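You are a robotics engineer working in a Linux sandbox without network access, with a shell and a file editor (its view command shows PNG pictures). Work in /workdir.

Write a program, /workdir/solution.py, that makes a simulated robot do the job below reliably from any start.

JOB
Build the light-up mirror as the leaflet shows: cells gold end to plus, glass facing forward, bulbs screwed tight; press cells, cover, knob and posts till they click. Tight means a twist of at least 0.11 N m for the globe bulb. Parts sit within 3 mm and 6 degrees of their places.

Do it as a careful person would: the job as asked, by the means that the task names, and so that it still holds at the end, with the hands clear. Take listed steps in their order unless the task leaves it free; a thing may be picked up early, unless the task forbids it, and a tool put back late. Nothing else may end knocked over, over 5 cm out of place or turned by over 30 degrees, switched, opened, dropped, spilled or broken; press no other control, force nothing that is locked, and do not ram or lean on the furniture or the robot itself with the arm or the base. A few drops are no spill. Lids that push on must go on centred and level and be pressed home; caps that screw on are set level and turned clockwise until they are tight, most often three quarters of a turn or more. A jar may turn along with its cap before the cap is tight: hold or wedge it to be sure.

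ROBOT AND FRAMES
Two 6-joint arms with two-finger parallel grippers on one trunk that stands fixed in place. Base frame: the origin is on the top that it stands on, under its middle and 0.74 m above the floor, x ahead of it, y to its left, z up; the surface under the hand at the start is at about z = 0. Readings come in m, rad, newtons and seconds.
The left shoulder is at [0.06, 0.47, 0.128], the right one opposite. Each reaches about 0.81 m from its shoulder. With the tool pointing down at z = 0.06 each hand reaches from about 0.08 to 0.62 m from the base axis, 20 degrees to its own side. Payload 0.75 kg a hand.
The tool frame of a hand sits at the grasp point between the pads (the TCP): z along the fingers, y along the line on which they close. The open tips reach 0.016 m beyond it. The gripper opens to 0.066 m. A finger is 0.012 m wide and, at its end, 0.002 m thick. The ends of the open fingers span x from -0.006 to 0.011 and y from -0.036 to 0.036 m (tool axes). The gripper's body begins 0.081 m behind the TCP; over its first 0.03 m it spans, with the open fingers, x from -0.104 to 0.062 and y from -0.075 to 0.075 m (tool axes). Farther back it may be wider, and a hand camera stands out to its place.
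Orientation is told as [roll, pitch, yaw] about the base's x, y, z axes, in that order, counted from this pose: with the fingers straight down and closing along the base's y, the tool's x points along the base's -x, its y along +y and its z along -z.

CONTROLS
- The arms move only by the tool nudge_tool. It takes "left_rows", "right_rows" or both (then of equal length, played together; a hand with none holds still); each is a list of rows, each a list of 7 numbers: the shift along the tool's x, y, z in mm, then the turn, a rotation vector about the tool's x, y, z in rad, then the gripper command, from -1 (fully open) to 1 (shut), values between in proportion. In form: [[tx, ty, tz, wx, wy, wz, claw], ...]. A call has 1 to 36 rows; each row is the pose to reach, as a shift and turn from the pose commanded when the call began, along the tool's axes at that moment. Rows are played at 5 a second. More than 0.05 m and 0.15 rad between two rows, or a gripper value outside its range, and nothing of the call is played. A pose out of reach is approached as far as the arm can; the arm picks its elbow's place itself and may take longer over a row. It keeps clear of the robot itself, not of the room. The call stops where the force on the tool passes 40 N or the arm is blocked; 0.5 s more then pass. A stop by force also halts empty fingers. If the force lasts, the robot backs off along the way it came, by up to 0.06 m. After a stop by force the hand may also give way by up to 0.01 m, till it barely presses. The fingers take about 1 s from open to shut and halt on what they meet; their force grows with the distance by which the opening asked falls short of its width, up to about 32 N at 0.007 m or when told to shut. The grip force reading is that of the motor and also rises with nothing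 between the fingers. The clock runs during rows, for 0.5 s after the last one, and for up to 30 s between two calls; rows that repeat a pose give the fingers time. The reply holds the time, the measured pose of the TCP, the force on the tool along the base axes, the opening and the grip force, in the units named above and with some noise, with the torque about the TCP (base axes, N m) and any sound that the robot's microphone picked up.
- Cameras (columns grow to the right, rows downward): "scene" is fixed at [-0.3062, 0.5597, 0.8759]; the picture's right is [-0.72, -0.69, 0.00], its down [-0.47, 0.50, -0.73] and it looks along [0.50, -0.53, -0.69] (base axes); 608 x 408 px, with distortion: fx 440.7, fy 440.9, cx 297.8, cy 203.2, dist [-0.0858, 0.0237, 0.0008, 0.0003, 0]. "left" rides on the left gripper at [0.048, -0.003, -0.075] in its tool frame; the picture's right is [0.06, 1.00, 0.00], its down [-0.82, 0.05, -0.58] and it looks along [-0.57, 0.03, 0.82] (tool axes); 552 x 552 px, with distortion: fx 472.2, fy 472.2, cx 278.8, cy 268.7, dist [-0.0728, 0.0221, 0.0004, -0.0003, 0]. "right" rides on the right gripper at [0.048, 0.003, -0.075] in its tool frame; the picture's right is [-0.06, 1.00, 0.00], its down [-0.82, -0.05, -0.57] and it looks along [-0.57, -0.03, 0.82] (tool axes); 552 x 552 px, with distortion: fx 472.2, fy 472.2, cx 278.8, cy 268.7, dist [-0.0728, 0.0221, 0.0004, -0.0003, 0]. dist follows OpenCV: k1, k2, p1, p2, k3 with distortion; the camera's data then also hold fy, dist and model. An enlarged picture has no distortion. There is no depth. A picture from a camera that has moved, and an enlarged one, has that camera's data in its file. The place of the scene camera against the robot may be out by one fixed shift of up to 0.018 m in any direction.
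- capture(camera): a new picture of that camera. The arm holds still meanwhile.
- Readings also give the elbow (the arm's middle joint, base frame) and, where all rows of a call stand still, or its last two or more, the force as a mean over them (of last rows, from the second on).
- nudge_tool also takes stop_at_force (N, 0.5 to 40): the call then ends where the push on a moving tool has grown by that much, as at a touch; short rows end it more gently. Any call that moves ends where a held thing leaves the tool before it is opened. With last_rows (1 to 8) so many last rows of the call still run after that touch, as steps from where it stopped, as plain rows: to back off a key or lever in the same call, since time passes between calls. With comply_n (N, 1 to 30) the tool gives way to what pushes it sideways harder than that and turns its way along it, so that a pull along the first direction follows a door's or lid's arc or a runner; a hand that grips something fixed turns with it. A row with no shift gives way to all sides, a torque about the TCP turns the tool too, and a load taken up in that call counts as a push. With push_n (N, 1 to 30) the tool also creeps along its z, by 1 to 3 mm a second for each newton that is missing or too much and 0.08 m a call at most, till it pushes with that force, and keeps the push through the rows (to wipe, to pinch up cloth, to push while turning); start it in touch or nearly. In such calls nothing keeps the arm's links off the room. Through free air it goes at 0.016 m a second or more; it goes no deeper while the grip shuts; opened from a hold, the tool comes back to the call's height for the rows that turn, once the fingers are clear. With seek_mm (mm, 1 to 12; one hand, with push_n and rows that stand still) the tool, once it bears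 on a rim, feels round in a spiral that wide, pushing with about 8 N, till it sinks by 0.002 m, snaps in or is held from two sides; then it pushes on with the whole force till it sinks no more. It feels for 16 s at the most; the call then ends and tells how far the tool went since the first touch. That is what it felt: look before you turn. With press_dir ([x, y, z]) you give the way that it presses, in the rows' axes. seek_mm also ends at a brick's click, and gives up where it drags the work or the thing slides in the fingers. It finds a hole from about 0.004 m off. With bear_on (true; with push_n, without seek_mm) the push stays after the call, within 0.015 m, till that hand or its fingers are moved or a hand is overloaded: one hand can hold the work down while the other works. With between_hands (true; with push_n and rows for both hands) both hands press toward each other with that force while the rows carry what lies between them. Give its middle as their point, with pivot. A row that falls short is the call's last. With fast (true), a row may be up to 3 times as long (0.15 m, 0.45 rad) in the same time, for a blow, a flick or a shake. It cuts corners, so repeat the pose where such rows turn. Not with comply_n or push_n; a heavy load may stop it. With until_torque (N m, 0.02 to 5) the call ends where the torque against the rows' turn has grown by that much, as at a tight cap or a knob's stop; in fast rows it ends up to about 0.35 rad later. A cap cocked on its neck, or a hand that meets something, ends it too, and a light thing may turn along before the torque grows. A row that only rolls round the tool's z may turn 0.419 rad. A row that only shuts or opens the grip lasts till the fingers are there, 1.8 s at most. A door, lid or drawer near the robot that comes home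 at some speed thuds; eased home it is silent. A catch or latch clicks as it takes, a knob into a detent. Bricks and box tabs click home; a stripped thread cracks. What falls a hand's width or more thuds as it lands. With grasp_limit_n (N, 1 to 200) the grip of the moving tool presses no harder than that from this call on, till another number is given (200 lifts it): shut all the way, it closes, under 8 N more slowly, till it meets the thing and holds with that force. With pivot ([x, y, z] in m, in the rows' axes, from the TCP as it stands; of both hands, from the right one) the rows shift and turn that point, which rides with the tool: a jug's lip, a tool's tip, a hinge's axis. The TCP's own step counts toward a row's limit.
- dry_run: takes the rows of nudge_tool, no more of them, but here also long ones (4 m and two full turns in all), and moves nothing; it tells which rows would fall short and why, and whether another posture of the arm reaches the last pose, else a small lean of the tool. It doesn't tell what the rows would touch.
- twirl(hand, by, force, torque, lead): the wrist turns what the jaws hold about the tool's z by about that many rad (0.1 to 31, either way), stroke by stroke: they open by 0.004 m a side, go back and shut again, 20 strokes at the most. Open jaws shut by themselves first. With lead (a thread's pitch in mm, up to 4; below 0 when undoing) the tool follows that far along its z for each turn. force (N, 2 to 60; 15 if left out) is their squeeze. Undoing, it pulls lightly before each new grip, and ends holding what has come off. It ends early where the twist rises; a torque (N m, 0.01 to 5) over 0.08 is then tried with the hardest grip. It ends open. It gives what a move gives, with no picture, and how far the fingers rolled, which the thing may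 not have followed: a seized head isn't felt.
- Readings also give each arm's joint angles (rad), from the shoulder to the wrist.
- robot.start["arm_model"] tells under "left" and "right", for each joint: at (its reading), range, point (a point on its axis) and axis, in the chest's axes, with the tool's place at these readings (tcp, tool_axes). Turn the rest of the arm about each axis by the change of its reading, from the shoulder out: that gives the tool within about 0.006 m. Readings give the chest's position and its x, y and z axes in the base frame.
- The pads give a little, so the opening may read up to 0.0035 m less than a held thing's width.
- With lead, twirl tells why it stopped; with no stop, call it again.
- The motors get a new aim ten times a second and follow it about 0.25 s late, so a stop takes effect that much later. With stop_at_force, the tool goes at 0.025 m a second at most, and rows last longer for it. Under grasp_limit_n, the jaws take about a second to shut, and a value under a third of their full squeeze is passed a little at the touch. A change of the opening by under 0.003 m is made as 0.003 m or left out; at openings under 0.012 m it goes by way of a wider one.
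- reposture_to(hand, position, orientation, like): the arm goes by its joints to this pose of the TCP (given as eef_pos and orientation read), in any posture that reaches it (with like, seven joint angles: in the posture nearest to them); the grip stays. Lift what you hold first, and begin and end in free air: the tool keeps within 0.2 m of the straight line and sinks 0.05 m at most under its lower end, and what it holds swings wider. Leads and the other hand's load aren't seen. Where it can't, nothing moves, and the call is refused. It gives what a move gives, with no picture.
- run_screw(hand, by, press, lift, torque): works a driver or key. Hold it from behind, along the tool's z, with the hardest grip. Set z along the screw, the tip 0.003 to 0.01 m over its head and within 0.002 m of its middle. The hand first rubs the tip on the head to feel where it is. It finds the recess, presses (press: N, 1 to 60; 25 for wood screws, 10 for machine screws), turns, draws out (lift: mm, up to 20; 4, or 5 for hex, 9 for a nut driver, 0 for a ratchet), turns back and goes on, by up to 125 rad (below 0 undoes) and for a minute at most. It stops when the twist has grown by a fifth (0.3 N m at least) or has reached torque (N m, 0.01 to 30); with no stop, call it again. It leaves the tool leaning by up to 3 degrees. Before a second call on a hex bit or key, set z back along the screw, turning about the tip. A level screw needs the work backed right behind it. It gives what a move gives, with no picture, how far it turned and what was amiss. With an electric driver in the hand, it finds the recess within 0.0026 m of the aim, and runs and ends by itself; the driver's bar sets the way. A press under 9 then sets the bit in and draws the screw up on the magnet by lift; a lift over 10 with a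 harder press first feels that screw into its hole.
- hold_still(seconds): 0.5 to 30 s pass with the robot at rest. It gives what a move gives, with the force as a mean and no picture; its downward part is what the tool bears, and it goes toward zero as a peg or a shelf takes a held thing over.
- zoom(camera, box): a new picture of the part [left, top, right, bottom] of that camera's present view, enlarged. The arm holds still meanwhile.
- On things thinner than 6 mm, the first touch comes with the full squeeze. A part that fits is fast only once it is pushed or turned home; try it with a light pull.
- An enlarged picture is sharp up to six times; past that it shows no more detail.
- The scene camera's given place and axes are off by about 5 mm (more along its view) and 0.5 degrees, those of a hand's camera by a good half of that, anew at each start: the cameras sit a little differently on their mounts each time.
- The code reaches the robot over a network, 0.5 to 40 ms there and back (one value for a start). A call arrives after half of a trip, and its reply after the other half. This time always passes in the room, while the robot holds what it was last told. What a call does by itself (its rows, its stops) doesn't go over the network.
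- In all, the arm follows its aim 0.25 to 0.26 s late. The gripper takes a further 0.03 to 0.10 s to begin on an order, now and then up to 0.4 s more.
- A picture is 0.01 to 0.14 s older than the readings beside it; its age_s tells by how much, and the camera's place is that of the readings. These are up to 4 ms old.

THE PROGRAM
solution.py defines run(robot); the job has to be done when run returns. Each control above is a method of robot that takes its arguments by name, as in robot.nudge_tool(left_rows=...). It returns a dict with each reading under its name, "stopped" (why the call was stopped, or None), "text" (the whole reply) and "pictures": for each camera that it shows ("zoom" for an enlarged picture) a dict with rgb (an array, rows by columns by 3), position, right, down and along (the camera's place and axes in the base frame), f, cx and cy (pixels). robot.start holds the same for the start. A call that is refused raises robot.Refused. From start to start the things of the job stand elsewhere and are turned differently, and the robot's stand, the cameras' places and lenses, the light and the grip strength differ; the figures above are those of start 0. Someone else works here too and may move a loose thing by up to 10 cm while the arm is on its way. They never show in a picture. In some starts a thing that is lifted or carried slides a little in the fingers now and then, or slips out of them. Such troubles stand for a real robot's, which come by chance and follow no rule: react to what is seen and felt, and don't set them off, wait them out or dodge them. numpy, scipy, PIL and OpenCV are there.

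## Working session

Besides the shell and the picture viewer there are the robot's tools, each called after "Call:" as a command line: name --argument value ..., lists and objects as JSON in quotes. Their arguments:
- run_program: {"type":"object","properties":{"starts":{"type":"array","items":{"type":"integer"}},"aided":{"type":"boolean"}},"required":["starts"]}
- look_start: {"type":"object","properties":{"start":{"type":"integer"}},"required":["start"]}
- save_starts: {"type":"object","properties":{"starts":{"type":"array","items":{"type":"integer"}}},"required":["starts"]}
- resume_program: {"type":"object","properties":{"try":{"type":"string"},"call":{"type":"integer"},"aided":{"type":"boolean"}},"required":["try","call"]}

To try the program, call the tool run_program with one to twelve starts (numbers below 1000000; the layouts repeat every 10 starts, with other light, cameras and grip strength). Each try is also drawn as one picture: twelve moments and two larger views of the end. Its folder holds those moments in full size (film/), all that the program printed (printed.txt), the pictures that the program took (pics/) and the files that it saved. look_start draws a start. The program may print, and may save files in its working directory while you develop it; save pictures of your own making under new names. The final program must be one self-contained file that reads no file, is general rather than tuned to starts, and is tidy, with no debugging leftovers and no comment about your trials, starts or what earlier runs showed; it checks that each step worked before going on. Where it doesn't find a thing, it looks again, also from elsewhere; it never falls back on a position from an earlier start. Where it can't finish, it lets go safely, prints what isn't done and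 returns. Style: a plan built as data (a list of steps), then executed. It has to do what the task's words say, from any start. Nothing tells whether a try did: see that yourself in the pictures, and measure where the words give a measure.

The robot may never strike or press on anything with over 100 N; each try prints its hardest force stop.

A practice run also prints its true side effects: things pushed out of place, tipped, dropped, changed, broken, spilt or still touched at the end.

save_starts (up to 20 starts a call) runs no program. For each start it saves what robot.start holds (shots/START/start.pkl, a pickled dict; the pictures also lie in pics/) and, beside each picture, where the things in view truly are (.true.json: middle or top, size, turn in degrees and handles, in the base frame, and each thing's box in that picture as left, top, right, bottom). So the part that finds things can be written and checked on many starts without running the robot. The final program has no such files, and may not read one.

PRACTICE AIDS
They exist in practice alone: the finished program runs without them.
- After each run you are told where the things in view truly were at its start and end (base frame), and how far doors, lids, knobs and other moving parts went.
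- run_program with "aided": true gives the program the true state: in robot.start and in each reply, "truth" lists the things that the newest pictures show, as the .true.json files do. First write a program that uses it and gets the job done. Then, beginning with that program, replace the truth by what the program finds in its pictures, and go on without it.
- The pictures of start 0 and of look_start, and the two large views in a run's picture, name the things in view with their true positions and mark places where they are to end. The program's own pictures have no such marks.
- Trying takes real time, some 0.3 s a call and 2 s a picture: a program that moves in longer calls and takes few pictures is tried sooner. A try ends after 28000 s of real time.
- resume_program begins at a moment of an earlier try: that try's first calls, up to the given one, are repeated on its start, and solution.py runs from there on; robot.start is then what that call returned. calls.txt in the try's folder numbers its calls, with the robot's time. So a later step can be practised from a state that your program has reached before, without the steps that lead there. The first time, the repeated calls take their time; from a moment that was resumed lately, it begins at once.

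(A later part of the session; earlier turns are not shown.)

```bash
cd /workdir && cat src/s4_cell.py
```

```text
# ---------------------------------------------------------------- the work cell

WORK_AREA = np.array([200.0, 0, 25]), (140, 400)    # middle and half size of the table within reach
POLE = np.array([(0, 0, z, 52) for z in (0, 50)] + [(-0.4 * k, 0, 80 + k, 42) for k in range(0, 500, 40)])
AFAR = np.array([-300.0, 200, 500])                 # any eye from which to take points of an outline
FLAT = spread((1, 1, 0), (0, 0, 0.4))               # how well a thing on the table stays put
HOLDER_TURNS = np.arange(-36, 37, 4) * DEG


class Cell:
    """The robot and the things round it."""

    def __init__(self, robot):
        self.robot, self.belief = robot, Belief()
        self.arms = [Arm(self, side) for side in ("left", "right")]
        self.scene = Camera(self.belief, "scene", robot.start["pictures"]["scene"], None, np.eye(4), spread(11, 0.5))
        self.table = Thing(self.belief, "table", None)
        self.things, self.holders, self.backdrop, self.heard = [], [], [], []
        self.vision, self.chance, self.resting = Vision(self), np.random.default_rng(0), True

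    def call(self, control, **arguments):
        reply = getattr(self.robot, control)(**arguments)
        if control != "zoom":
            self.resting = False
            for arm in self.arms:
                arm.read(reply)
                if reply["stopped"]:
                    arm.lose_track()
        if reply.get("heard"):
            self.heard.append(reply["heard"])
        return reply

    def come_to_rest(self):
        """Waits till the arms have ceased to sway, so that their readings go with the next picture."""
        for _ in range(0 if self.resting else 4):
            before = [arm.joints for arm in self.arms]
            self.call("hold_still", seconds=0.5)
            sway = max(arm.span(joints, arm.joints) for arm, joints in zip(self.arms, before))
            self.resting = sway < 0.45
            if sway < 1.2:
                break

    def add(self, name, shape, parent=None, place=np.eye(4), deviation=FLAT):
        self.things.append(Thing(self.belief, name, shape, parent, place, deviation))
        return self.things[-1]

    def other(self, arm):
        return self.arms[1 - self.arms.index(arm)]

    def nearest_arms(self, place):
        return sorted(self.arms, key=lambda arm: norm(arm.pivots[0] - place[:3, 3]))

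    def contents(self, holder):
        return [thing for thing in self.things if thing.parent is holder]

    def family(self, thing):
        """A thing with all that rests in it."""
        return [thing] + [member for part in self.contents(thing) for member in self.family(part)]

    # keeping clear

    def clearance(self, ignore, balls=POLE):
        """A function that tells about how far each of some points is from the nearest thing or ball."""
        solids = [(t.pose, solid) for t in self.things if t.known and t not in ignore for solid in t.shape.solids]
        faces = [solid.faces @ inverse(place) for place, solid in solids + self.backdrop] + [np.array([[0, 0, 0, np.inf]])]
        firsts, faces = np.cumsum([0] + [len(f) for f in faces[:-1]]), np.vstack(faces)

        def distances(points):
            to_solids = np.maximum.reduceat(points @ faces[:, :3].T + faces[:, 3], firsts, axis=1).min(1)
            return np.minimum(to_solids, (cdist(points, balls[:, :3]) - balls[:, 3]).min(1))
        return distances

    def gauge(self, arm, ignore=(), opening=None, others=(), alone=False, tips=True):
        """A function that tells, for joints of the arm, the least gap between it (with its load) and all else."""
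        load, other = self.contents(arm), self.other(arm)
        postures = () if alone else (other.joints, *others)
        distances = self.clearance([*load, *ignore], np.vstack([POLE] + [other.balls(j) + (0, 0, 0, 10) for j in postures]))
        carried = [apply(inverse(arm.pose) @ t.pose, t.shape.outline(AFAR)[0][::9]) for t in load if t not in ignore]
        carried = np.vstack(carried + [np.zeros((0, 3))])

        def gap(joints):
            balls = arm.balls(joints, opening, tips)
            if len(carried):
                balls = np.vstack([balls, np.c_[apply(arm.pose_at(joints), carried), np.zeros(len(carried))]])
            return (np.minimum(distances(balls[:, :3]), balls[:, 2]) - balls[:, 3]).min()
        return gap

    def route(self, arm, goal):
        """Stops, in joints, of a way to goal that keeps clear of everything."""
        gap = self.gauge(arm)
        start = arm.aim
        least = [min(22, gap(end) - 1.5) for end in (start, goal)]

        def clear(a, b):
            count = int(arm.span(a, b) / 12) + 2
            for joints in self.chance.permutation(np.linspace(a, b, count)):
                room = gap(joints)
                if room < 22 and all(room < low + 0.15 * arm.span(end, joints) for end, low in zip((start, goal), least)):
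                    return False
            return True

        def exits(end):
            """Joints, above and nearer to the shoulder, that can be reached straight from end."""
            m = arm.pose_at(end)
            inward = (arm.pivots[0] - m[:3, 3]) * (1, 1, 0)
            shifts = [Z * up + inward * share for up in (15, 45, 90, 140, 200) for share in (0, 0.12, 0.3)]
            found = [arm.solve(pose(shift) @ m, end) for shift in shifts]
            return [end] + [joints for joints in found if joints is not None and clear(end, joints)]

        if gap(goal) < -3:
            raise NoWay(f"the {arm.side} arm has no room")
        if clear(start, goal):
            return [goal]
        ups, downs = exits(start), exits(goal)
        ways = [[up, down] for up in ups for down in downs]
        for scatter in (0.1, 0.2, 0.3, 0.4, 0.5):
            for way in sorted(ways, key=lambda w: sum(map(arm.span, [start, *w], [*w, goal]))):
                if all(map(clear, way, way[1:])):
                    return [*way, goal]
            ways = []
            for _ in range(80):
                up, down = self.chance.choice(ups), self.chance.choice(downs)
                between = up + (down - up) * self.chance.uniform(0, 1, 6) + self.chance.normal(0, scatter, 6) * (1, 1, 1, 0, 1, 0)
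                ways += [[up, between, down]] if arm.allows(between, 0.05) else []
        raise NoWay(f"the {arm.side} arm has no free way")

    def withdraw(self, arm):
        """Takes an arm to its own side, out of the other's way."""
        side = np.sign(arm.pivots[0, 1])
        rest = pointing(arm.pivots[0] * (1, 1, 0) + (230, -side * 90, 290), -side * 35)
        if norm(arm.pose[:3, 3] - rest[:3, 3]) > 40:
            arm.travel(rest)

    # looking

    def view(self, arm, target, bearing, elevation, distance):
        """The tool pose from which the arm's camera sees target, looking towards bearing and down by elevation."""
        forward = pose(turn=Z * bearing * DEG)[:3, :3] @ (np.cos(elevation * DEG), 0, -np.sin(elevation * DEG))
        tool = pointing((0, 0, 0), bearing, 90 - elevation - 33)
        return pose(target - forward * distance - apply(tool, arm.camera.link.anchor[:3, 3])) @ tool

    def tour(self, arm, target, things, count, distances=(170, 215, 270), elevations=(20, 35, 50, 65), margin=22, others=()):
        """Takes the arm to well separated places from which it sees most of the things near target, and yields at each."""
        gap = self.gauge(arm, others=others)
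        points = np.vstack([target] + [apply(t.pose, t.shape.outline(AFAR)[0]) for t in things])
        points = points[np.argsort(norm(points - target, axis=1))[:len(points) // 2 + 1:3]]
        bodies = [(t.pose, t.shape.solids) for t in self.things if t.known and t not in things]
        bodies += self.other(arm).bodies(arm.camera)
        outward = np.arctan2(*(target - arm.pivots[0])[1::-1]) / DEG
        offers = []
        for bearing in outward + np.arange(-75, 76, 15):
            for elevation in elevations:
                for distance in distances:
                    tool = self.view(arm, target, bearing, elevation, distance)
                    joints = arm.solve(tool, margin=0.1)
                    room = 0 if joints is None or joints[4] < 0.35 else gap(joints)
                    if room < margin:
                        continue
                    eye = (tool @ arm.camera.link.anchor)[:3, 3]
                    merit = (0.05 + unhidden(eye, points, bodies).mean()) * (distances[0] / distance) ** 0.8
                    merit *= (1 - abs(elevation - elevations[1]) / 150) * min(1, room / 50) ** 0.4
                    offers.append((merit, unit(eye - target), tool))
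                    break
        seen = []
        while offers and len(seen) < count:
            offers.sort(key=lambda offer: offer[0] * min([1.0] + [norm(offer[1] - direction) for direction in seen]))
            _, direction, tool = offers.pop()
            try:
                arm.travel(tool)
            except NoWay:
                continue
            seen.append(direction)
            yield

    def calibrate(self, arm):
        """Finds how the hand's camera sits against the fingers: the best match from many first guesses."""
        views, results, fingers = [], [], arm.fingers
        for opening in (36, OPEN):
            arm.grip(opening)
            views.append((self.vision.snap(arm.camera), finger_shape(arm.width)))
        undo = self.vision.remember(fingers)
        while len(results) < 300 and not any(match > 1.95 for match, _ in results):
            guess, match = self.belief.mean.copy(), 0
            guess[arm.camera.link.at] = self.chance.normal(0, MOUNT * 1.2)
            for picture, shape in views:
                fingers.shape = shape
                match += self.vision.fit(picture, [fingers], guess, 7)[fingers].edges
                guess = None
            results.append((match, self.vision.remember(fingers)))
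            note(DBG.setdefault("cal", []).append((match, arm.camera.link.error[:3].copy())))
            undo()
        max(results, key=lambda result: result[0])[1]()
        note("calibration", calsum())

    def pin(self, picture, holder):
        """Fits a picture of a holder, and searches if the nearest match is poor. Tells how well it matches."""
        undo = self.vision.remember(holder)
        sight = self.vision.fit(picture)[holder]
        if sight.edges < 0.8:
            undo()
            self.vision.acquire(picture, self.family(holder), holder.pose, 70, np.arange(-12, 13, 3) * DEG, 3)
            sight = self.vision.fit(picture)[holder]
        return sight.edges

    def survey(self):
        """Finds the holders and what is in them from afar, or else by going over the table with a hand's camera."""
        middle, reach = WORK_AREA
        for camera in chain([self.scene], self.sweep(middle + Y * 250), self.sweep(middle - Y * 250), self.sweep(middle)):
            picture = self.vision.snap(camera, *((middle, 700) if camera is self.scene else ()))
            for holder in self.holders:
                if not holder.known:
                    holder.hang(None, pose(middle * (1, 1, 0)), FLAT)
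                    self.vision.acquire(picture, self.family(holder), pose(middle), reach, HOLDER_TURNS, 5, FLAT * 30)
            if all(holder.known for holder in self.holders):
                return
        raise Trouble("the kit is not to be seen")

    def sweep(self, target, things=(), count=2):
        """Takes a hand that holds nothing to places high above target, and yields its camera at each."""
        arm = min((arm for arm in self.arms if not self.contents(arm)), key=lambda arm: norm(arm.pivots[0] - target))
        if not self.contents(self.other(arm)):
            self.withdraw(self.other(arm))
        for _ in self.tour(arm, target, things, count, (340, 390, 290), (50, 65, 80), 40):
            yield arm.camera

    def check_holder(self, holder, picture, sights):
        """Searches for a holder that the picture should show and does not. Tells whether it is found to have moved."""
        bar = sights[holder].quality + 0.1 if sights[holder].good else 0
        if sights[holder].length < 150 or bar > 0.75:
            return False
        return self.vision.acquire(picture, self.family(holder), holder.pose, 120, HOLDER_TURNS, 5, FLAT * 30, bar) > 0

    def resting_pose(self, part, rest, holder, spot, angle=0.0):
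        """The pose of a part that rests in that way on a holder, with its middle over spot."""
        place = turned(Z, angle) @ pose(turn=np.array(rest) * DEG)
        points = apply(place, part.shape.corners())
        top = 0 if holder is self.table else holder.shape.corners()[:, 2].max()
        return pose(np.r_[spot[:2] - apply(place, part.shape.middle())[:2], top - points[:, 2].min()]) @ place

    def free_places(self, part):
        """Poses, picked by chance, in which a part could rest clear of all else, each with what it would rest on."""
        middle, reach = WORK_AREA
        rests, outline = part.shape.rests, part.shape.outline(AFAR)[0][::9]
        distances = {holder: self.clearance([part, holder]) for holder in (self.table, *self.holders[1:])}
        for _ in range(1500):
            spot = middle + self.chance.uniform(-0.9, 0.9, 3) * (*reach, 0)
            holder = self.holder_under(spot)
            place = self.resting_pose(part, rests[self.chance.integers(len(rests))], holder, spot, self.chance.uniform(0, 7))
            points = apply(place, outline)
            if holder in distances and distances[holder](points).min() > 20:
                if all(self.holder_under(spot + 1.2 * (point - spot)) is holder for point in points[::3]):
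                    yield holder, place

    def check_part(self, part, picture, spot, bar):
        """Searches for a part on the table and on the holders near spot, in each of the ways in which it may rest."""
        undo, results = self.vision.remember(part), []
        radius = norm(part.shape.corners() - part.shape.middle(), axis=1).max()
        angles = np.linspace(0, 2 * np.pi, max(16, int(radius * 0.9)), endpoint=False)
        for rest, holder in product(part.shape.rests, [self.table] + self.holders):
            if holder is not self.table and self.distance(holder, spot) > 140:
                continue
            part.hang(holder, self.resting_pose(part, rest, holder, spot), FLAT)
            deviation = spread((4, 4, 1.5), (3, 3, 5))
            quality = self.vision.acquire(picture, [part], pose(part.middle), 150, angles, 4, deviation)
            if quality > bar and self.holder_under(part.middle) is holder:
                results.append((quality, self.vision.remember(part)))
            undo()
        quality, adopt = max(results, key=lambda result: result[0], default=(0, undo))
        adopt()
        return quality > 0

    @staticmethod
    def distance(holder, point):
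        """How far a point is from being over a holder."""
        return holder.shape.solids[0].gap(apply(inverse(holder.pose), point * (1, 1, 0)))

    def holder_under(self, point):
        return next((holder for holder in self.holders if self.distance(holder, point) < 1), self.table)

    def shows(self, picture, thing, spot):
        """Whether the picture shows a thing at its believed place or, on searching, near spot."""
        sights = self.vision.fit(picture)
        if any([self.check_holder(holder, picture, sights) for holder in self.holders]):
            sights = self.vision.fit(picture)
        sight = sights[thing]
        if sight.good and (sight.quality > 0.6 or not thing.shape.rests):
            return True
        return self.check_part(thing, picture, spot, max(0.55, sight.quality + 0.15)) or sight.good

    def find(self, thing):
        """Makes sure of a thing's place by looking from several sides, and if need be all over the table."""
        places = [(thing.middle, 4)] + [(WORK_AREA[0] + (x, y, 0), 2) for y in (-130, 130, -330, 330) for x in (-70, 70)]
        for spot, count in places:
            for camera in chain(self.sweep(spot, [thing] if count > 2 else [], count), [self.scene]):
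                if self.shows(self.vision.snap(camera, *((spot, 350) if camera is self.scene else ())), thing, spot):
                    for arm in self.arms:
                        if not self.contents(arm):
                            self.withdraw(arm)
                    return
        raise Trouble(f"the {thing.name} is not to be seen")
```

```bash
cd /workdir && cat src/s5_job.py
```

```text
# ---------------------------------------------------------------- the plan

@dataclass(frozen=True)
class Kind:
    """How a kind of part is held and fitted."""
    holds: tuple            # the points that may lie between the pads, the best first
    width: float            # how wide the part is there
    lift: float             # how far it must rise to leave its tray
    depth: float            # how far above its seat it first meets what takes it
    marks: tuple            # the points of it that must find their way in
    shy: float = 3.0        # how far above its seat it may stop before it is pressed
    play: float = 0.8       # how far the marks may be off for a try
    headings: tuple = (90, -90)
    turns: tuple = (0,)     # turns about z that leave the part the same
    room: tuple = (9, 7)    # how far each finger stands off it on taking it and at the seat


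ROUND, FOOT = tuple(range(0, 360, 30)), ((0, 0, 0),)
KINDS = {
    "cell": Kind(((0, 0, 4), (0, 16, 4), (0, -16, 4)), 18, 25, 23, ((0, -32, 0), (0, 32, 0)), 7, room=(9, 2)),
    "cover": Kind(((0, 0, 18),), 12, 20, 6, ((0, -40, 0), (0, 40, 0)), turns=(0, 180)),
    "knob": Kind(((0, 0, 11),), 26, 25, 11, FOOT, headings=ROUND, turns=ROUND),
    "post": Kind(((0, 0, 122), (0, 0, 80)), 22, 35, 24, FOOT, 6, headings=(90, -90, 0, 180), turns=(0, 180)),
    "mirror": Kind(((0, 0, 97),), 6, 35, 131, ((0, -92, 0), (0, 92, 0)), play=1.2),
    "rail": Kind(((0, 0, 14),), 32, 20, 11, ((0, -100, 0), (0, 100, 0)), turns=(0, 180)),
    "bulb": Kind(((0, 0, 33),), 33, 35, 7.5, FOOT, 2, headings=ROUND, turns=ROUND),
    "magnifier": Kind(((0, 0, 58), (0, 0, 71)), 56, 35, 24, FOOT, headings=(0, 180), room=(5, 5)),
}
LEANS = (0, 10, 18, 26, -15, -25, 35, -35, 45, -45, 55, -55, 65, -65, 90, -90, 135, -135, 180)


@dataclass(frozen=True)
class Step:
    action: str             # "press" till it clicks, "set" in, or "screw" tight
    part: str
    host: str
    seat: tuple             # where the part ends, in its host's frame


PLAN = [
    Step("press", "cell", "plinth", (-9.5, 62, 15)),
    Step("press", "cell", "plinth", (-40.5, 62, 15)),
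    Step("press", "cover", "plinth", (-25, 62, 24)),
    Step("press", "knob", "plinth", (-30, -30, 30.5)),
    Step("press", "post", "plinth", (45, -100, 6)),
    Step("press", "post", "plinth", (45, 100, 6)),
    Step("set", "mirror", "plinth", (45, 0, 30)),
    Step("set", "rail", "plinth", (45, 0, 150.2)),
    *[Step(action, "bulb", "rail", (0, y, z)) for y in (93, 31, -31, -93) for action, z in (("set", 23.5), ("screw", 15.4))],
    Step("set", "magnifier", "plinth", (-30, -92, 6)),
]


def lay_out(cell):
    """Puts the kit into the cell: the plinth, and the parts as they come in their two trays."""
    snug, lying = spread((0.6, 0.6, 0.15), (0.4, 0.4, 0.8)), spread((1, 1, 0.15), (0.2, 0.2, 1))
    plinth = cell.add("plinth", plinth_shape())
    small, large = cell.add("bulb tray", tray_shape()), cell.add("frame tray", tray_shape(half_y=88, top=24))
    for y in (43, -43):
        cell.add("cell", cell_shape(), small, pose((-14, y, 31)), lying)
    cell.add("cover", cover_shape(), small, pose((-88, 35, 22)), lying)
    cell.add("knob", knob_shape(), small, pose((-88, -55, 22)), lying)
    for x in (45, 105):
        for y in (40, -40):
            cell.add("bulb", bulb_shape(), small, pose((x, y, 6)), snug)
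    for x in (85, -85):
        cell.add("post", post_shape(), large, pose((x, 0, 6)), snug)
    cell.add("mirror", mirror_shape(), large, pose((0, 62, 6), Z * 90 * DEG), snug)
    cell.add("rail", rail_shape(), large, pose((0, -62, 24), Z * 90 * DEG), lying)
    cell.add("magnifier", magnifier_shape(), large, pose((0, 0, 6), Z * 90 * DEG), snug)
    cell.holders = [plinth, small, large]


# ---------------------------------------------------------------- doing a step

@dataclass
class Way:
    """A way to take a part somewhere."""
    cost: float
    arm: Arm
    grasp: np.ndarray       # the tool's pose in the part's frame
    opening: float
    end: np.ndarray


def fingertip(tool):
    """The height of the lowest corner of the fingertips."""
    return apply(tool, TIPS)[2] - 6 * abs(tool[2, 0])


def strain(arm, tool, rise, gap):
    """How awkward it is for an arm to come down by rise to that pose of its tool."""
    if abs(tool[2, 1]) > 0.25 or tool[2, 2] > -0.4:
        return np.inf
    low, high = (arm.solve(raised(tool, height), margin=0.08) for height in (0, rise))
    if low is None or high is None or (gaps := np.array([gap(low), gap(high)])).min() < 0.5:
        return np.inf
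    return 3 * np.arccos(-tool[2, 2].clip(-1)) + abs(low[5]) / 2 + (12 - gaps).clip(0).sum() / 8 + 2 * max(0, 0.9 - high[2])


GRIPPED = spread(1, (0.5, 1, 0.7))      # how a part may shift as the pads close on it
LET_GO = spread(1, 1)
GLOBE = (0, 0, 40.5)
STROKE = 2.8        # rad of one turn of the wrist
TWIST = 0.25        # N m that a bulb must take; 0.11 are asked for
TRIES = 7


class Fitting:
    """One part's way to its seat."""

    def __init__(self, cell, action, part, host, seat):
        self.cell, self.vision, self.action, self.part, self.host, self.seat = cell, cell.vision, action, part, host, seat
        self.kind = KINDS[part.name]
        self.depth, self.turns = self.kind.depth, self.kind.turns
        self.arm = self.grasp = self.home = None
        self.finished, self.upright, self.troubles = False, True, 0

    @property
    def done(self):
        return self.finished and self.part.parent is self.host and self.over_seat

    @property
    def over_seat(self):
        return norm(self.misses()[:, :2], axis=1).max() < 12

    @property
    def seated(self):
        return norm(self.misses()[:, :2], axis=1).max() < 4 and abs(self.misses()[:, 2]).max() < max(4, self.kind.shy)

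    @property
    def held(self):
        return self.arm is not None and self.part.parent is self.arm

    @property
    def gripped(self):
        return self.arm.width > max(1.2, self.kind.width / 2)

    def attempt(self):
        """Goes on from where the part is now."""
        try:
            if self.troubles:
                self.recover()
            if self.action != "screw":
                self.bring()
            elif self.over_seat:
                self.screw()
            else:
                raise Trouble("it is not in its socket")
        except (Trouble, self.cell.robot.Refused) as trouble:
            note(traceback.format_exc())
            print(f"{self.part.name}: {trouble}")
            self.troubles += 1
            if self.troubles == TRIES:
                raise Trouble(f"the {self.part.name} cannot be fitted") from trouble

    def bring(self):
        if self.held and not self.choose_seat():
            self.put_back()
        if not self.held and not self.seated:
            way = self.way_to_seat(self.part.pose) or self.rearrange()
            self.seat, self.upright = inverse(self.host.pose) @ way.end, True
            self.fetch(way)
        if self.held:
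            self.insert()
            if self.action == "press":
                self.arm.bear_down(self.part.pose[:3, 3], lambda: self.clicked() or self.height() < -1.2)
            self.release()
        if self.action == "press" and not self.clicked():
            self.push_home()
        self.finished = True
        self.cell.heard.clear()

    def recover(self):
        """Finds out, after a trouble, where the part and its host are."""
        self.free_hand()
        self.cell.find(self.host if self.held else self.part)

    def free_hand(self):
        """Lifts the part clear, or takes the fingers off it if it is in its seat or no longer between them."""
        arm, part = self.arm, self.part
        if self.held:
            arm.grip(0)
            if self.gripped and not self.seated:
                self.lift()
                return
            part.hang(self.host if self.gripped else self.cell.table, part.pose, LET_GO)
        if arm is not None and norm(arm.pose[:3, 3] - part.middle) < 120:
            if arm.width > 1.2:
                arm.grip(max(arm.width, self.kind.width + 2 * self.kind.room[1]))
            with suppress(NoWay):
                arm.rise(35)
            arm.grip(OPEN)

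    def abandon(self):
        self.free_hand()
        if self.held:
            self.put_back()

    def put_back(self):
        """Puts the part back where it came from."""
        back = Fitting(self.cell, "set", self.part, *self.home)
        back.arm, back.grasp, back.home, back.depth = self.arm, self.grasp, self.home, self.kind.lift - 15
        back.turns = (0,)
        back.choose_seat()
        try:
            back.insert()
        except NoWay:
            raise
        except Trouble:
            back.descend()
        back.let_go(self.part.pose, LET_GO)

    # taking

    def grasps(self, place):
        """The tool poses that hold the part where it has that pose, clear of what it lies on, each with a cost."""
        floor = apply(place, self.part.shape.corners())[:, 2].min() + 1.5
        for (rank, hold), lean, heading in product(enumerate(self.kind.holds), LEANS, self.kind.headings):
            tool = place @ pointing(hold, heading, lean) @ pose(-PADS)
            yield 1.5 * rank, raised(tool, max(0, floor - fingertip(tool)))

    def best_way(self, place, ends, rise):
        """The least awkward way to take the part from place and lower it by rise to one of these poses, or None."""
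        kind, cell, best = self.kind, self.cell, None
        for room, arm in product((kind.room[0], 3), cell.nearest_arms(place)):
            opening = kind.width + 2 * room
            at_start = cell.gauge(arm, [self.part], opening, alone=True)
            at_end = cell.gauge(arm, [self.part], kind.width + 4, alone=True, tips=False)
            starts = [(cost + strain(arm, tool, kind.lift + 10, at_start), tool) for cost, tool in self.grasps(place)]
            for cost, tool in sorted(starts, key=lambda start: start[0]):
                grasp = inverse(place) @ tool
                for end in ends if cost < (best.cost if best else np.inf) else ():
                    total = cost + strain(arm, end @ grasp, rise, at_end)
                    if total < (best.cost if best else np.inf):
                        best = Way(total, arm, grasp, opening, end)
            if best:
                break
        return best

    def way_to_seat(self, place):
        return self.best_way(place, [self.host.pose @ self.seat @ turned(Z, turn * DEG) for turn in self.turns], self.depth + 40)

    def rearrange(self):
        """Lays the part down in a place from which there is a way to its seat, and tells that way."""
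        part, offers = self.part, []
        for holder, place in self.cell.free_places(part) if self.best_way(part.pose, [part.pose], 0) else ():
            if (onward := self.way_to_seat(place)) and (way := self.best_way(part.pose, [place], 40)):
                offers.append((way.cost + 2 * onward.cost, way, holder))
            if len(offers) == 8:
                break
        if offers:
            _, way, holder = min(offers, key=lambda offer: offer[0])
            note("rearrange", len(offers), holder.name, show(way.end))
            self.fetch(way)
            self.home = holder, inverse(holder.pose) @ way.end
            self.put_back()
            self.cell.find(part)
        if not (way := self.way_to_seat(part.pose)):
            raise Trouble("no grasp is within reach")
        return way

    def headroom(self, tool):
        """How far the tool must rise for its fingertips to be clear above the part."""
        return apply(self.part.pose, self.part.shape.corners())[:, 2].max() - fingertip(tool) + 6

    def close_in(self, opening):
        """Brings the open fingers round the part."""
        part, arm = self.part, self.arm

        def above(height):
            return raised(part.pose @ self.grasp, height)
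        top = self.headroom(above(0))
        self.cell.withdraw(self.cell.other(arm))
        arm.grip(OPEN)
        arm.travel(above(top + 25))
        part.loosen(spread((1, 1, 0), (0, 0, 0.4)), pose(part.middle))
        sight = self.vision.follow(self.vision.snap(arm.camera), part, pose(part.middle))[part]
        if not sight.good or (sight.quality < 0.45 and not self.troubles):
            raise Trouble("it is not as it was")
        arm.grip(opening)
        for _ in range(3):
            arm.steady(above(top), 1.0)
            if not self.vision.look(arm.camera, part.middle, 150)[part].good:
                raise Trouble("it is not where it was")
            note("fetch miss", arm.pose[:3, 3] - above(top)[:3, 3])
            if norm((arm.pose - above(top))[:2, 3]) < 1.3:
                break
        arm.rise(above(0)[2, 3] - arm.pose[2, 3], 4)
        note("at grasp", arm.pose[:3, 3] - above(0)[:3, 3])
        if arm.pose[2, 3] > above(0)[2, 3] + 2:
            arm.rise(above(0)[2, 3] - arm.pose[2, 3], 2)
        if norm((arm.pose - above(0))[:3, 3]) > 4.5:
            raise Trouble("the fingers did not get round it")

    def take(self, force=200):
        self.arm.grip(0, force)
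        if abs(self.arm.width - self.kind.width + 1.5) > 3.5:
            raise Trouble("the fingers missed it")

    def fetch(self, way):
        part, self.arm, self.grasp = self.part, way.arm, way.grasp
        note("grasp", way.arm.side, f"{np.arccos(-(part.pose @ way.grasp)[2, 2].clip(-1)) / DEG:.0f}/{np.arccos(-(way.end @ way.grasp)[2, 2].clip(-1)) / DEG:.0f}", way.cost, way.opening, show(way.grasp), show(self.seat))
        self.close_in(way.opening)
        self.take()
        if part.parent in self.cell.holders:
            part.parent.loosen(FLAT / 2)
        if not self.over_seat:
            self.home = part.parent, inverse(part.parent.pose) @ part.pose
        part.hang(self.arm, part.pose, GRIPPED, self.arm.pads)
        self.lift()
        self.check_hold(self.arm.camera)

    def lift(self):
        """Lifts the part clear of its seat, or of whatever else it stands in."""
        if self.over_seat:
            height = self.depth + 10 - self.height()
        else:
            holder, place = self.home
            height = self.kind.lift + (holder.pose @ place - self.part.pose)[2, 3]
        if height > 0:
            self.arm.rise(height)

    def check_hold(self, camera, focus=None, span=None):
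        """Looks how the part sits between the pads now."""
        part, arm = self.part, self.arm
        if not self.gripped:
            raise Trouble("it slipped out of the fingers")
        picture = self.vision.snap(camera, focus, span)
        part.loosen(SLIDE * (0.7, 1.5, 1, 1, 1, 0.8), arm.pads)
        sights = self.vision.fit(picture) if camera is arm.camera else self.vision.follow(picture, part, arm.pads)
        note("held", arm.width, show(inverse(part.pose) @ arm.pose @ inverse(self.grasp)))
        return sights

    # putting in

    def above_seat(self, height):
        """The tool pose that holds the part that high above its seat: upright, or else with the hand as it took it."""
        seat, tool = self.host.pose @ self.seat, inverse(self.part.pose) @ self.arm.pose
        if self.upright:
            return raised(seat @ tool, height)
        misses = apply(seat @ self.grasp @ inverse(tool), self.kind.marks) - apply(seat, self.kind.marks)
        return pose(-np.r_[misses[:, :2].mean(0), misses[:, 2].min() - height]) @ seat @ self.grasp

    def choose_seat(self):
        """Finds a turn of the seat that can be reached with the part as it sits in the fingers now."""
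        gap, seat = self.cell.gauge(self.arm, [self.part], alone=True, tips=False), self.seat
        for self.upright, turn in product((True, False), self.turns):
            self.seat = seat @ turned(Z, turn * DEG)
            if strain(self.arm, self.above_seat(0), self.depth + 25, lambda joints: gap(joints) + 2) < np.inf:
                return True
        self.seat = seat
        return False

    def misses(self):
        """How far each of the part's marks is from where it belongs."""
        return apply(self.part.pose, self.kind.marks) - apply(self.host.pose @ self.seat, self.kind.marks)

    def height(self):
        return self.misses()[:, 2].max()

    def watch(self, height):
        """Lets the free hand's camera see the part's marks, at about that height, against the host."""
        camera, place = self.cell.other(self.arm).camera, raised(self.host.pose @ self.seat, height + 6)
        length = norm(self.kind.marks[0])
        views = [(place[:3, 3], 90 + length)] if length < 50 else [(mark, 90) for mark in apply(place, self.kind.marks)]
        return [self.vision.look(camera, *view) for view in views]

    def oversee(self):
        """Makes sure, with the free hand's camera, of the part in the hand and of its host."""
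        camera, place = self.cell.other(self.arm).camera, (self.host.pose @ self.seat)[:3, 3] + Z * (self.depth + 10)
        sights = self.check_hold(camera, place, 220 + norm(self.kind.marks[0]))
        if sights[self.host].length > 150 and not sights[self.host].good:
            raise Trouble(f"the {self.host.name} is not where it was")

    def viewpoints(self):
        """Takes the free hand from one place to the next from which it sees the seat."""
        target = (self.host.pose @ self.seat)[:3, 3] + Z * (self.depth + 10)
        others = [self.arm.solve(self.above_seat(height)) for height in (0, self.depth + 30)]
        others = [joints for joints in others if joints is not None]
        for _ in range(2):
            for _ in self.cell.tour(self.cell.other(self.arm), target, [self.part], 6, others=others):
                self.oversee()
                self.watch(self.height())
                yield

    def insert(self):
        """Tries, from ever other views and in the end also a little off the aim, till the part goes down into its seat."""
        kind, arm = self.kind, self.arm
        arm.travel(self.above_seat(self.depth + 25))
        self.check_hold(arm.camera)
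        self.vision.look(self.cell.scene, self.part.middle, 260)
        viewpoints = self.viewpoints()
        next(viewpoints, None)
        arm.settle(self.above_seat(self.depth + 10))
        self.cell.heard.clear()
        for attempt in range(10):
            next(viewpoints, None)
            probe = 0.3 * max(0, attempt - 3) * np.array([np.cos(2.4 * attempt), np.sin(2.4 * attempt), 0])
            for _ in range(3):
                marks = apply(inverse(arm.pose) @ self.part.pose, kind.marks)
                arm.steady(pose(probe) @ self.above_seat(self.depth + 3), kind.play, marks)
                self.part.loosen(spread(0.2, 0.15), arm.pads)
                self.watch(self.depth)
                note("hover", self.misses().ravel())
                if norm((self.misses() - probe)[:, :2], axis=1).max() < kind.play + 0.3:
                    break
            self.descend()
            self.host.loosen(FLAT * (self.host is not self.cell.table))
            if self.clicked():
                return
            self.oversee()
            note("lowered", self.misses().ravel())
            if self.height() < kind.shy:
                return
            self.lift()
            if not self.choose_seat():
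                break
        raise Trouble("it would not go in")

    def descend(self):
        """Lowers the part bit by bit, till it is at its seat or something holds it up."""
        while (height := self.misses()[:, 2].mean()) > 0.8 and not self.clicked():
            inside = height < self.depth - 8
            if self.arm.bearing() > (11 if inside else 7):
                break
            self.arm.rise(-min(height + 1, 14 if inside and self.arm.bearing() < 4 else 6), 3.5)
            note("  down", self.misses().ravel(), self.arm.bearing(), self.cell.heard)
        self.arm.ease()

    def clicked(self):
        return self.action == "press" and any(word in sound for sound in self.cell.heard for word in ("snap", "click"))

    def push_home(self):
        """Presses the part home from above, with shut fingers."""
        arm, top = self.arm, apply(self.part.pose, Z * self.part.shape.corners()[:, 2].max())
        gap = self.cell.gauge(arm, [self.part], 0, alone=True, tips=False)
        tools = [pointing(top, heading, lean) @ pose(-TIPS) for heading in ROUND for lean in (0, 10, 20)]
        tool = min(tools, key=lambda tool: strain(arm, tool, 25, gap))
        arm.grip(0)
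        arm.travel(raised(tool, 25))
        arm.steady(raised(tool, self.kind.shy + 2), 1.5)
        arm.rise(tool[2, 3] - arm.pose[2, 3] - 1, 2)
        arm.bear_down(apply(tool, TIPS), self.clicked)
        arm.rise(25)
        arm.grip(OPEN)
        if not self.clicked():
            raise Trouble("it did not click")
        self.part.hang(self.host, self.host.pose @ self.seat, LET_GO / 2)

    def let_go(self, place, deviation):
        """Opens the fingers, draws them off the part and looks at it."""
        part, arm = self.part, self.arm
        part.hang(self.host, place, deviation)
        for thing in {self.host, self.cell.holders[0]} - {self.cell.table}:
            thing.loosen(FLAT / 3)
        arm.grip(self.kind.width + 2 * self.kind.room[1])
        arm.rise(self.headroom(arm.pose) + 10)
        arm.grip(OPEN)
        return self.vision.look(arm.camera)

    def release(self):
        sights = [self.let_go(self.host.pose @ self.seat, LET_GO), *self.watch(0)]
        note("left", show(inverse(self.host.pose @ self.seat) @ self.part.pose))
        if not self.clicked() and not (self.seated and any(sight[self.part].good for sight in sights)):
            raise Trouble("it did not stay in its seat")

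    # screwing

    def screw(self):
        """Turns the part, stroke by stroke and following it down, till it takes a twist of TWIST."""
        part = self.part
        self.arm = arm = self.cell.nearest_arms(part.pose)[0]
        outward = np.arctan2(*(part.pose[:3, 3] - arm.pivots[0])[1::-1]) / DEG
        self.grasp = inverse(part.pose) @ pointing(apply(part.pose, GLOBE) + Z * 4, outward)
        self.close_in(self.kind.width + 2 * self.kind.room[0])
        to_go = self.height() + 1
        part.loosen(spread((0, 0, 3), 0))
        arm.roll(-STROKE / 2)
        for stroke in range(12):
            self.take(16)
            free = arm.roll(STROKE, np.clip(to_go - 1.3 * stroke, 0, 1.3), 0.1, until_torque=0.15)
            note(tell(self, "stroke"))
            if not free:
                break
            arm.grip(self.kind.width + 9)
            arm.roll(-STROKE)
        self.take()
        tight = not free and not arm.roll(0.4, 0, 0.02, until_torque=TWIST)
        note(tell(self, f"tight {tight}"))
        sight = self.let_go(raised(self.host.pose @ self.seat, 2), spread((0.5, 0.5, 3), 1))[part]
        note("screwed", show(inverse(self.host.pose @ self.seat) @ part.pose))
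        self.finished = tight and sight.good and self.height() < 4
        if not self.finished:
            raise Trouble("it is not yet tight")


# ---------------------------------------------------------------- doing the job

def learn(cell, arm):
    """Lets a hand learn its errors by seeing the holders from several sides. Tells how well the views agree."""
    plinth, *trays = cell.holders
    tray, matches = min(trays, key=lambda t: norm(t.pose[:3, 3] - arm.pivots[0])), []
    cell.calibrate(arm)
    for holder, count, distances in ((plinth, 1, (330, 290)), (plinth, 3, (230, 280)), (tray, 2, (310, 360))):
        for _ in cell.tour(arm, apply(holder.pose, Z * 30), [holder], count, distances, (45, 60, 75), 45):
            matches.append(cell.pin(cell.vision.snap(arm.camera), holder))
    note("learnt", arm.side, np.array(matches), arm.offsets.error / DEG, arm.base.error, arm.camera.link.error * (1, 1, 1, 57, 57, 57))
    cell.withdraw(arm)
    return np.mean(sorted(matches)[:3])


def get_bearings(cell):
    """Finds the holders, and has each arm learn its errors."""
    plinth = cell.holders[0]
    cell.survey()
    leaflet = [(x, y, z) for x, z in ((160, 0), (400, 0), (400, 275), (285, 275)) for y in (-220, 220)]
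    cell.backdrop = [(plinth.pose, Solid(leaflet))]
    for arm in cell.arms:
        for needed in (0.7, 0.65, 0):
            undo = cell.vision.remember(plinth)
            if learn(cell, arm) > needed:
                break
            undo()


def assign(cell):
    """Gives each step of the plan its part; a step that screws works on the part of the step before."""
    stock, fittings = list(cell.things), []
    for step in PLAN:
        part = fittings[-1].part if step.action == "screw" else stock.pop([t.name for t in stock].index(step.part))
        host = next(t for t in cell.things if t.name == step.host)
        fittings.append(Fitting(cell, step.action, part, host, pose(step.seat)))
    return fittings


def work_through(fittings):
    """Always works on the first step that is not done."""
    while not all(fitting.done for fitting in fittings):
        for fitting in fittings:
            fitting.finished = fitting.done
        next(fitting for fitting in fittings if not fitting.finished).attempt()


def clear_hands(cell, fittings):
    """Puts back what is still held, and takes both hands away from the work."""
    moves = [fitting.abandon for fitting in fittings if fitting.troubles and not fitting.done]
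    for move in moves + [partial(cell.withdraw, arm) for arm in cell.arms]:
        try:
            move()
        except (Trouble, cell.robot.Refused) as trouble:
            print("on leaving:", trouble)


def run(robot):
    cell = Cell(robot)
    lay_out(cell)
    fittings = assign(cell)
    try:
        get_bearings(cell)
        work_through(fittings)
    except (Trouble, robot.Refused) as trouble:
        print("giving up:", trouble)
    clear_hands(cell, fittings)
    left = [f"{fitting.action} {fitting.part.name}" for fitting in fittings if not fitting.done]
    print("not done: " + ", ".join(left) if left else "the mirror is built")
```

```bash
cd /workdir && cat src/s3_arm.py
```

```text
# ---------------------------------------------------------------- arms

JOINTS = [0, 1, 3, 4, 5, 6]
STIFFNESS = np.array([43, 265, 227, 15, 74, 10]) * 1000.0       # N mm per rad
SLACK = np.array([1.2, 1.2, 1.5, 4, 4, 4]) / 1000               # joint errors that change with the posture
SIDEWAYS = np.array([1, 0, 0, 1, 0, 1], bool)                   # joints that may rest while the hand goes down
MOUNT = spread((2.3, 2.3, 3.5), 0.4)                            # how far a hand's camera may be from its given place
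OPEN = 66.0
PADS, TIPS = np.array([2.5, 0, 8]), np.array([3.5, 0, 16])     # in the tool frame
FINGERS_DOWN = turned(Y, np.pi)
FINGER = [(x, y, 16) for x in (-2.5, 9.7) for y in (-0.8, 3.8)] + [(x, y, -15) for x in (-14, 17) for y in (0, 17)] \
    + [(x, y, z) for x in (-28, 31) for y in (2, 27) for z in (-48, -80)]
TIP_BALLS = np.array([(3.5, 2, 11, 4.5), (3, 4, 3, 7), (2, 8, -12, 11)])
FINGER_BALLS = np.array([(-9, 12, -32, 13), (11, 12, -32, 13), (-15, 14, -55, 15), (17, 14, -55, 15)])
HAND_BALLS = np.array([(x, y, -92, 17) for x in (-9, 9) for y in (-62, -37, -12, 12, 37, 62)]
                      + [(48, 0, -78, 15), (-78, 14, -122, 30), (-78, -14, -122, 30), (0, 0, -130, 36), (0, 0, -180, 40)])


def pointing(place, heading, lean=0.0):
    """A tool pose whose camera looks towards heading and whose fingers lean that way (degrees)."""
    return pose(place, Z * heading * DEG) @ turned(Y, -lean * DEG) @ FINGERS_DOWN


def reading(reply, side):
    roll, pitch, yaw = reply[side + "_orientation"]
    place = np.array(reply[side + "_eef_pos"]) * 1000
    return pose(place, Z * yaw) @ turned(Y, pitch) @ turned(X, roll) @ FINGERS_DOWN


class Arm:
    """One arm. Poses are true poses of the tool, as far as they are known; joints are as the motors read."""

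    def __init__(self, cell, side):
        start, belief = cell.robot.start, cell.belief
        model, chest = start["arm_model"][side], np.array(start["chest position"]) * 1000
        self.cell, self.side = cell, side
        self.home, self.limits = np.array(model["at"])[JOINTS], np.array(model["range"])[JOINTS]
        self.pivots = np.array(model["point"])[JOINTS] * 1000 + chest
        self.axes = np.array([unit(axis) for axis in np.array(model["axis"])[JOINTS]])
        self.twists = np.array([np.r_[np.c_[np.cross(np.eye(3), axis), np.cross(pivot, axis)], np.zeros((1, 4))]
                                for pivot, axis in zip(self.pivots, self.axes)])
        self.tool = frame(*model["tool_axes"], np.array(model["tcp"]) * 1000 + chest)
        self.base = Link(belief, np.eye(4), spread((3, 3, 2), (0.5, 0.5, 0.7)))
        self.offsets = Link(belief, np.eye(4), np.array([1, 1, 1, 3, 3, 3]) * DEG)
        self.slack = Link(belief, np.eye(4), SLACK)
        self.camera = Camera(belief, side, start["pictures"][side], self, reading(start, side), MOUNT)
        self.fingers = Thing(belief, "fingers", None, self, pose(), spread(0.05, 0.02))
        self.joints, self.fingers.known = self.home, True
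        self.read(start)
        self.aim, self.lag, self.trend, self.command = self.joints, np.zeros(6), np.zeros(6), None
        self.drag = np.array([[-3, -26, -9, -3, -4, -3], [3, 0, 5, 3, 4, 3]]) / 1000
        self.opening, self.adrift = OPEN, True

    # kinematics

    def _chain(self, joints):
        """The tool's pose, and a point on and the axis of each joint."""
        angles = (joints - self.home)[:, None, None]
        steps = np.eye(4) + np.sin(angles) * self.twists + (1 - np.cos(angles)) * self.twists @ self.twists
        for k in range(1, 6):
            steps[k] = steps[k - 1] @ steps[k]
        pivots = (steps[:, :3, :3] @ self.pivots[:, :, None])[..., 0] + steps[:, :3, 3]
        return steps[5] @ self.tool, pivots, (steps[:, :3, :3] @ self.axes[:, :, None])[..., 0]

    def _invert(self, goal, joints):
        for _ in range(25):
            m, pivots, axes = self._chain(joints)
            miss = np.r_[goal[:3, 3] - m[:3, 3], rotation_vector(goal @ inverse(m))]
            if norm(miss[:3]) < 0.01 and norm(miss[3:]) < 5e-5:
                return joints
            step = np.linalg.lstsq(np.c_[np.cross(axes, m[:3, 3] - pivots), axes].T, miss, rcond=None)[0]
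            joints = joints + step * min(1, 0.4 / abs(step).max())
        return None

    def _true_chain(self, joints):
        base = pose(self.base.error[:3], self.base.error[3:])
        m, pivots, axes = self._chain(joints + self.offsets.error + self.slack.error)
        return base @ m, apply(base, pivots), axes @ base[:3, :3].T

    def locate(self):
        m, pivots, axes = self._true_chain(self.joints)
        jacobian = self.base.after(None)[1]
        jacobian[:, self.offsets.at] = jacobian[:, self.slack.at] = np.c_[np.cross(pivots, axes), axes].T
        return m, jacobian

    def pose_at(self, joints):
        return self._true_chain(joints)[0]

    @property
    def pose(self):
        return self.pose_at(self.joints)

    @property
    def pads(self):
        """The frame whose x-y plane lies between the pads, with its x level."""
        across = self.pose[:3, 1]
        level = np.cross(Z, across)
        return frame(level, np.cross(across, level), across, apply(self.pose, PADS))

    def solve(self, goal, near=None, margin=0.04):
        """The joints that truly put the tool at goal, or None."""
        error = self.offsets.error + self.slack.error
        if near is None:
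            bearing = np.arctan2(*(goal[:2, 3] - self.pivots[0, :2])[::-1])
            sideways = pose(turn=-Z * bearing)[:3, :3] @ goal[:3, 1]
            roll = np.arctan2(-sideways[0], sideways[1]) * -(self.axes[5] @ self.tool[:3, 2])
            near = np.array([bearing * self.axes[0, 2], 0, 1.8, 0, 1.3, roll])
        joints = self._invert(inverse(pose(self.base.error[:3], self.base.error[3:])) @ goal, near + error)
        return joints - error if joints is not None and self.allows(joints - error, margin) else None

    def allows(self, joints, margin):
        """Whether the joints are within their ranges, with wrist and elbow bent."""
        inside = (joints > self.limits[:, 0] + margin) & (joints < self.limits[:, 1] - margin)
        return inside.all() and joints[4] > 0.2 and joints[2] > 0.15

    # the room that it takes

    def balls(self, joints, opening=None, tips=True):
        """Balls (centre, radius) that enclose the fingers, the rest of the hand and the arm."""
        m, pivots, _ = self._true_chain(joints)
        half = (self.width if opening is None else opening) / 2
        finger = np.vstack([TIP_BALLS, FINGER_BALLS]) if tips else FINGER_BALLS
        hand = np.vstack([(finger + (0, half, 0, 0)) * (1, k, 1, 1) for k in (1, -1)] + [HAND_BALLS])
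        limbs = [np.linspace(pivots[a], pivots[b], 6) for a, b in ((1, 2), (2, 4))]
        return np.vstack([np.c_[apply(m, hand[:, :3]), hand[:, 3]], np.c_[np.vstack(limbs), np.full(12, 42)]])

    def bodies(self, camera):
        """What of this arm may stand in a camera's way, as poses with solids."""
        m = self.pose
        bodies = [(m @ pose(Y * k * self.width / 2), [solid]) for k, solid in zip((1, -1), FINGER_SOLIDS)]
        if camera is not self.camera:
            _, pivots, _ = self._true_chain(self.joints)
            limbs = [Solid(np.vstack([p + corners([-38] * 3, [38] * 3) for p in pivots[[a, b]]])) for a, b in ((1, 2), (2, 4))]
            bodies += [(m, HAND_SOLIDS), (np.eye(4), limbs)]
        return bodies

    # moving

    def read(self, reply):
        joints = np.array(reply[self.side + "_joint angles"])[JOINTS]
        finer = self._invert(reading(reply, self.side), joints)
        joints = finer if finer is not None and abs(finer - joints).max() < 0.02 else joints
        self.slack.fade(np.exp(-norm(joints - self.joints) / 0.7), SLACK)
        self.joints, self.width = joints, reply[self.side + "_width"] * 1000
        self.force = norm(reply[self.side + "_ft_force"])

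    def synchronise(self):
        """Makes the commanded pose known, in free air."""
        m = self._chain(self.joints)[0]
        r = (m @ FINGERS_DOWN)[:3, :3]
        angles = [np.arctan2(r[2, 1], r[2, 2]), -np.arcsin(r[2, 0]), np.arctan2(r[1, 0], r[0, 0])]
        self.aim, self.lag = self.joints, np.zeros(6)
        self.cell.call("reposture_to", hand=self.side, position=list(m[:3, 3] / 1000), orientation=angles,
                       like=list(np.insert(self.joints, 2, 0)))
        self.command, self.adrift = m, False

    def _drag(self, joints):
        """How far the command must lead each joint against friction, going down and going up."""
        pivots = self._chain(joints)[1]
        return self.drag * (1, norm((pivots[4] - pivots[1])[:2]) / 400, 1, 1, 1, 1)

    def play(self, path, leads=None, **options):
        """Plays one row for each set of joints. The command leads them by their friction, and further by leads.
        False if the torque that was asked for ended it."""
        commands, last = [], self.command
        for k, joints in enumerate(path):
            self.aim, self.trend = joints, np.clip(self.trend + joints - self.aim, -0.001, 0.001)
            self.lag = np.select([self.trend <= -0.001, self.trend >= 0.001], self._drag(joints), self.lag)
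            lead = self.lag + (0 if leads is None else leads[k])
            command = self._chain(np.clip(joints + lead, *(self.limits + (0.012, -0.012)).T))[0]
            step = inverse(last) @ command
            count = int(max(norm(step[:3, 3]) / 48, norm(rotation_vector(step)) / 0.145)) + 1
            commands += [last @ pose(step[:3, 3] * i / count, rotation_vector(step) * i / count) for i in range(1, count + 1)]
            commands[-1] = last = command
        for first in range(0, len(commands), 36):
            steps = [inverse(self.command) @ command for command in commands[first:first + 36]]
            rows = [[*map(float, np.r_[s[:3, 3], rotation_vector(s)]), 1 - self.opening / 33] for s in steps]
            reply = self.cell.call("nudge_tool", **{self.side + "_rows": rows}, **options)
            if "until_torque" in options and "torque" in str(reply["stopped"]):
                return False
            if reply["stopped"] or "out of reach" in reply["text"]:
                self.lose_track()
                raise Trouble(f"the {self.side} arm was stopped")
            self.command = commands[first + len(steps) - 1]
        return True

    def lose_track(self):
        """After a stop of either arm, the commanded pose is known only roughly."""
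        self.command, self.aim, self.adrift = self._chain(self.joints)[0], self.joints, True
        self.lag, self.trend = np.zeros((2, 6))

    def grip(self, opening, force=200):
        self.opening = float(np.clip(opening, 0, OPEN))
        for _ in range(3):
            before = self.width
            rows = [[0, 0, 0, 0, 0, 0, 1 - self.opening / 33]] * 2
            self.cell.call("nudge_tool", **{self.side + "_rows": rows}, grasp_limit_n=force)
            if abs(self.width - self.opening) < 1.5 or abs(self.width - before) < 0.5:
                break

    def straight(self, goal, step=6.0):
        """The joints along a straight line from the present aim to goal."""
        start = self.pose_at(self.aim)
        way = inverse(start) @ goal
        count = int(max(norm(way[:3, 3]) / step, norm(rotation_vector(way)) * 150 / step)) + 1
        path = [self.aim]
        for share in np.arange(1, count + 1) / count:
            path.append(self.solve(start @ pose(way[:3, 3] * share, rotation_vector(way) * share), path[-1], 0.015))
            if path[-1] is None:
                raise NoWay(f"the {self.side} arm cannot reach")
        return path[1:]

    def slide(self, goal, step=6.0):
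        path = self.straight(goal, step)
        self.play(path + path[-1:])

    def rise(self, height, step=6.0):
        self.slide(raised(self.pose_at(self.aim), height), step)

    def settle(self, goal, sway=0.02):
        """Comes to rest at goal from a little above, with every joint turning the way it will on going down,
        and learns from the miss how the friction holds the joints back."""
        joints, above = self.solve(goal, self.aim, 0.02), self.solve(raised(goal, 10), self.aim, 0.0)
        if joints is None or above is None:
            raise NoWay(f"the {self.side} arm cannot reach")
        back = 1.5 * (above - joints)
        back = np.where(back < -0.002, -1, 1) * np.maximum(abs(back), sway * np.array([0.8, 0.6, 0.8, 1, 1, 1]))
        if self.pose_at(joints + back)[2, 3] < goal[2, 3] + 6:
            back += above - joints
        start = np.clip(joints + back, *(self.limits + (0.012, -0.012)).T)
        self.play([*np.linspace(self.aim, start, 4)[1:], *np.linspace(start, joints, 9), *[joints] * 3])
        way, scale = ((back < 0).astype(int), np.arange(6)), self._drag(joints)[0] / self.drag[0]
        self.drag[way] += np.clip(np.where(SIDEWAYS, 0.3, 0.45) * (joints - self.joints) / scale, -0.012, 0.012)
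        self.drag += np.maximum(0, self.drag[0] - self.drag[1] + 0.001) * [[-0.5], [0.5]]

    def steady(self, goal, play, marks=((0, 0, 0),)):
        """Settles again and again, till these points of the tool frame lie within play of their aim, seen from above."""
        for attempt in range(8):
            self.settle(goal)
            miss = apply(self.pose, marks) - apply(goal, marks)
            note("   steady", miss.ravel(), (self.joints - self.aim) * 1000)
            if norm(miss[:, :2], axis=1).max() < play * (0.8 + attempt / 10) and abs(miss[:, 2]).max() < 2.5:
                break
        self.aim = np.where(SIDEWAYS, self.joints, self.aim)
        self.lag[SIDEWAYS] = self.trend[SIDEWAYS] = 0

    def roll(self, angle, drop=0.0, step=0.3, **options):
        """Turns the last joint clockwise, seen from above, while the hand sinks by drop. False if it was stopped."""
        end = self.solve(raised(self.pose_at(self.aim), -drop), self.aim, 0.0) if drop else self.aim
        end = end + np.eye(6)[5] * angle * np.sign(self.axes[5] @ self.tool[:3, 2])
        path = list(np.linspace(self.aim, end, int(abs(angle) / step) + 2)[1:])
        return self.play(path + path[-1:], **options)

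    def bearing(self):
        """About how hard the hand bears down, in N, from how far it is held above its aim."""
        m, pivots, axes = self._true_chain(self.joints)
        give = (np.cross(axes, m[:3, 3] - pivots)[:, 2] ** 2 / STIFFNESS).sum()
        return (m[2, 3] - self.pose_at(self.aim)[2, 3]) / max(give, 0.6)

    def _level(self):
        """Takes the height that the hand has for its aim."""
        place = self.pose_at(self.aim)
        joints = self.solve(raised(place, self.pose[2, 3] - place[2, 3]), self.aim, 0.0)
        self.aim = self.aim if joints is None else joints

    def ease(self):
        """Ceases to bear down: each joint rests where it is."""
        self.aim, self.trend, self.lag = self.joints, np.zeros(6), self._drag(self.joints).mean(0)
        self.play([self.aim] * 2)

    def bear_down(self, at, until):
        """Bears down ever harder on the point at, without straying sideways, until that function is true."""
        trim, lead = np.zeros((2, 6))
        for force in range(6, 49, 3):
            self._level()
            if until() or self.force > 33:
                break
            _, pivots, axes = self._true_chain(self.aim)
            trim += 0.5 * (self.aim - self.joints)
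            before, lead = lead, trim - force * np.cross(axes, at - pivots)[:, 2] / STIFFNESS
            self.play([self.aim] * 4, [(before + lead) / 2] + [lead] * 3)
            note("press", force, self.force, self.pose[:3, 3] - self.pose_at(self.aim)[:3, 3], self.cell.heard)
        self.play([self.aim] * 3, [lead / 2, 0, 0])

    def travel(self, goal):
        """Goes to goal through free air."""
        joints = self.solve(goal)
        if joints is None:
            raise NoWay(f"the {self.side} arm cannot reach")
        if self.adrift:
            self.synchronise()
        path, last = [], self.aim
        for stop in self.cell.route(self, joints):
            path += list(np.linspace(last, stop, int(self.span(last, stop) / 38) + 2)[1:])
            last = stop
        path[-1:] = list(np.linspace(path[-2] if len(path) > 1 else self.aim, joints, 3)[1:])
        self.play(path + [joints])

    def span(self, a, b):
        """About how far the hand goes between two sets of joints."""
        reach = norm((self._chain((a + b) / 2)[0][:3, 3] - self.pivots[0])[:2])
        return norm((b - a) * (reach, reach, 350, 280, 280, 280))


FINGER_SOLIDS = [Solid(np.array(FINGER) * (1, k, 1)) for k in (1, -1)]
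HAND_SOLIDS = [Solid(corners(*box)) for box in (((-24, -78, -106), (24, 78, -74)), ((20, -14, -100), (66, 14, -64)),
                                                ((-106, -34, -150), (-45, 34, -95)), ((-40, -40, -230), (40, 40, -100)))]
```

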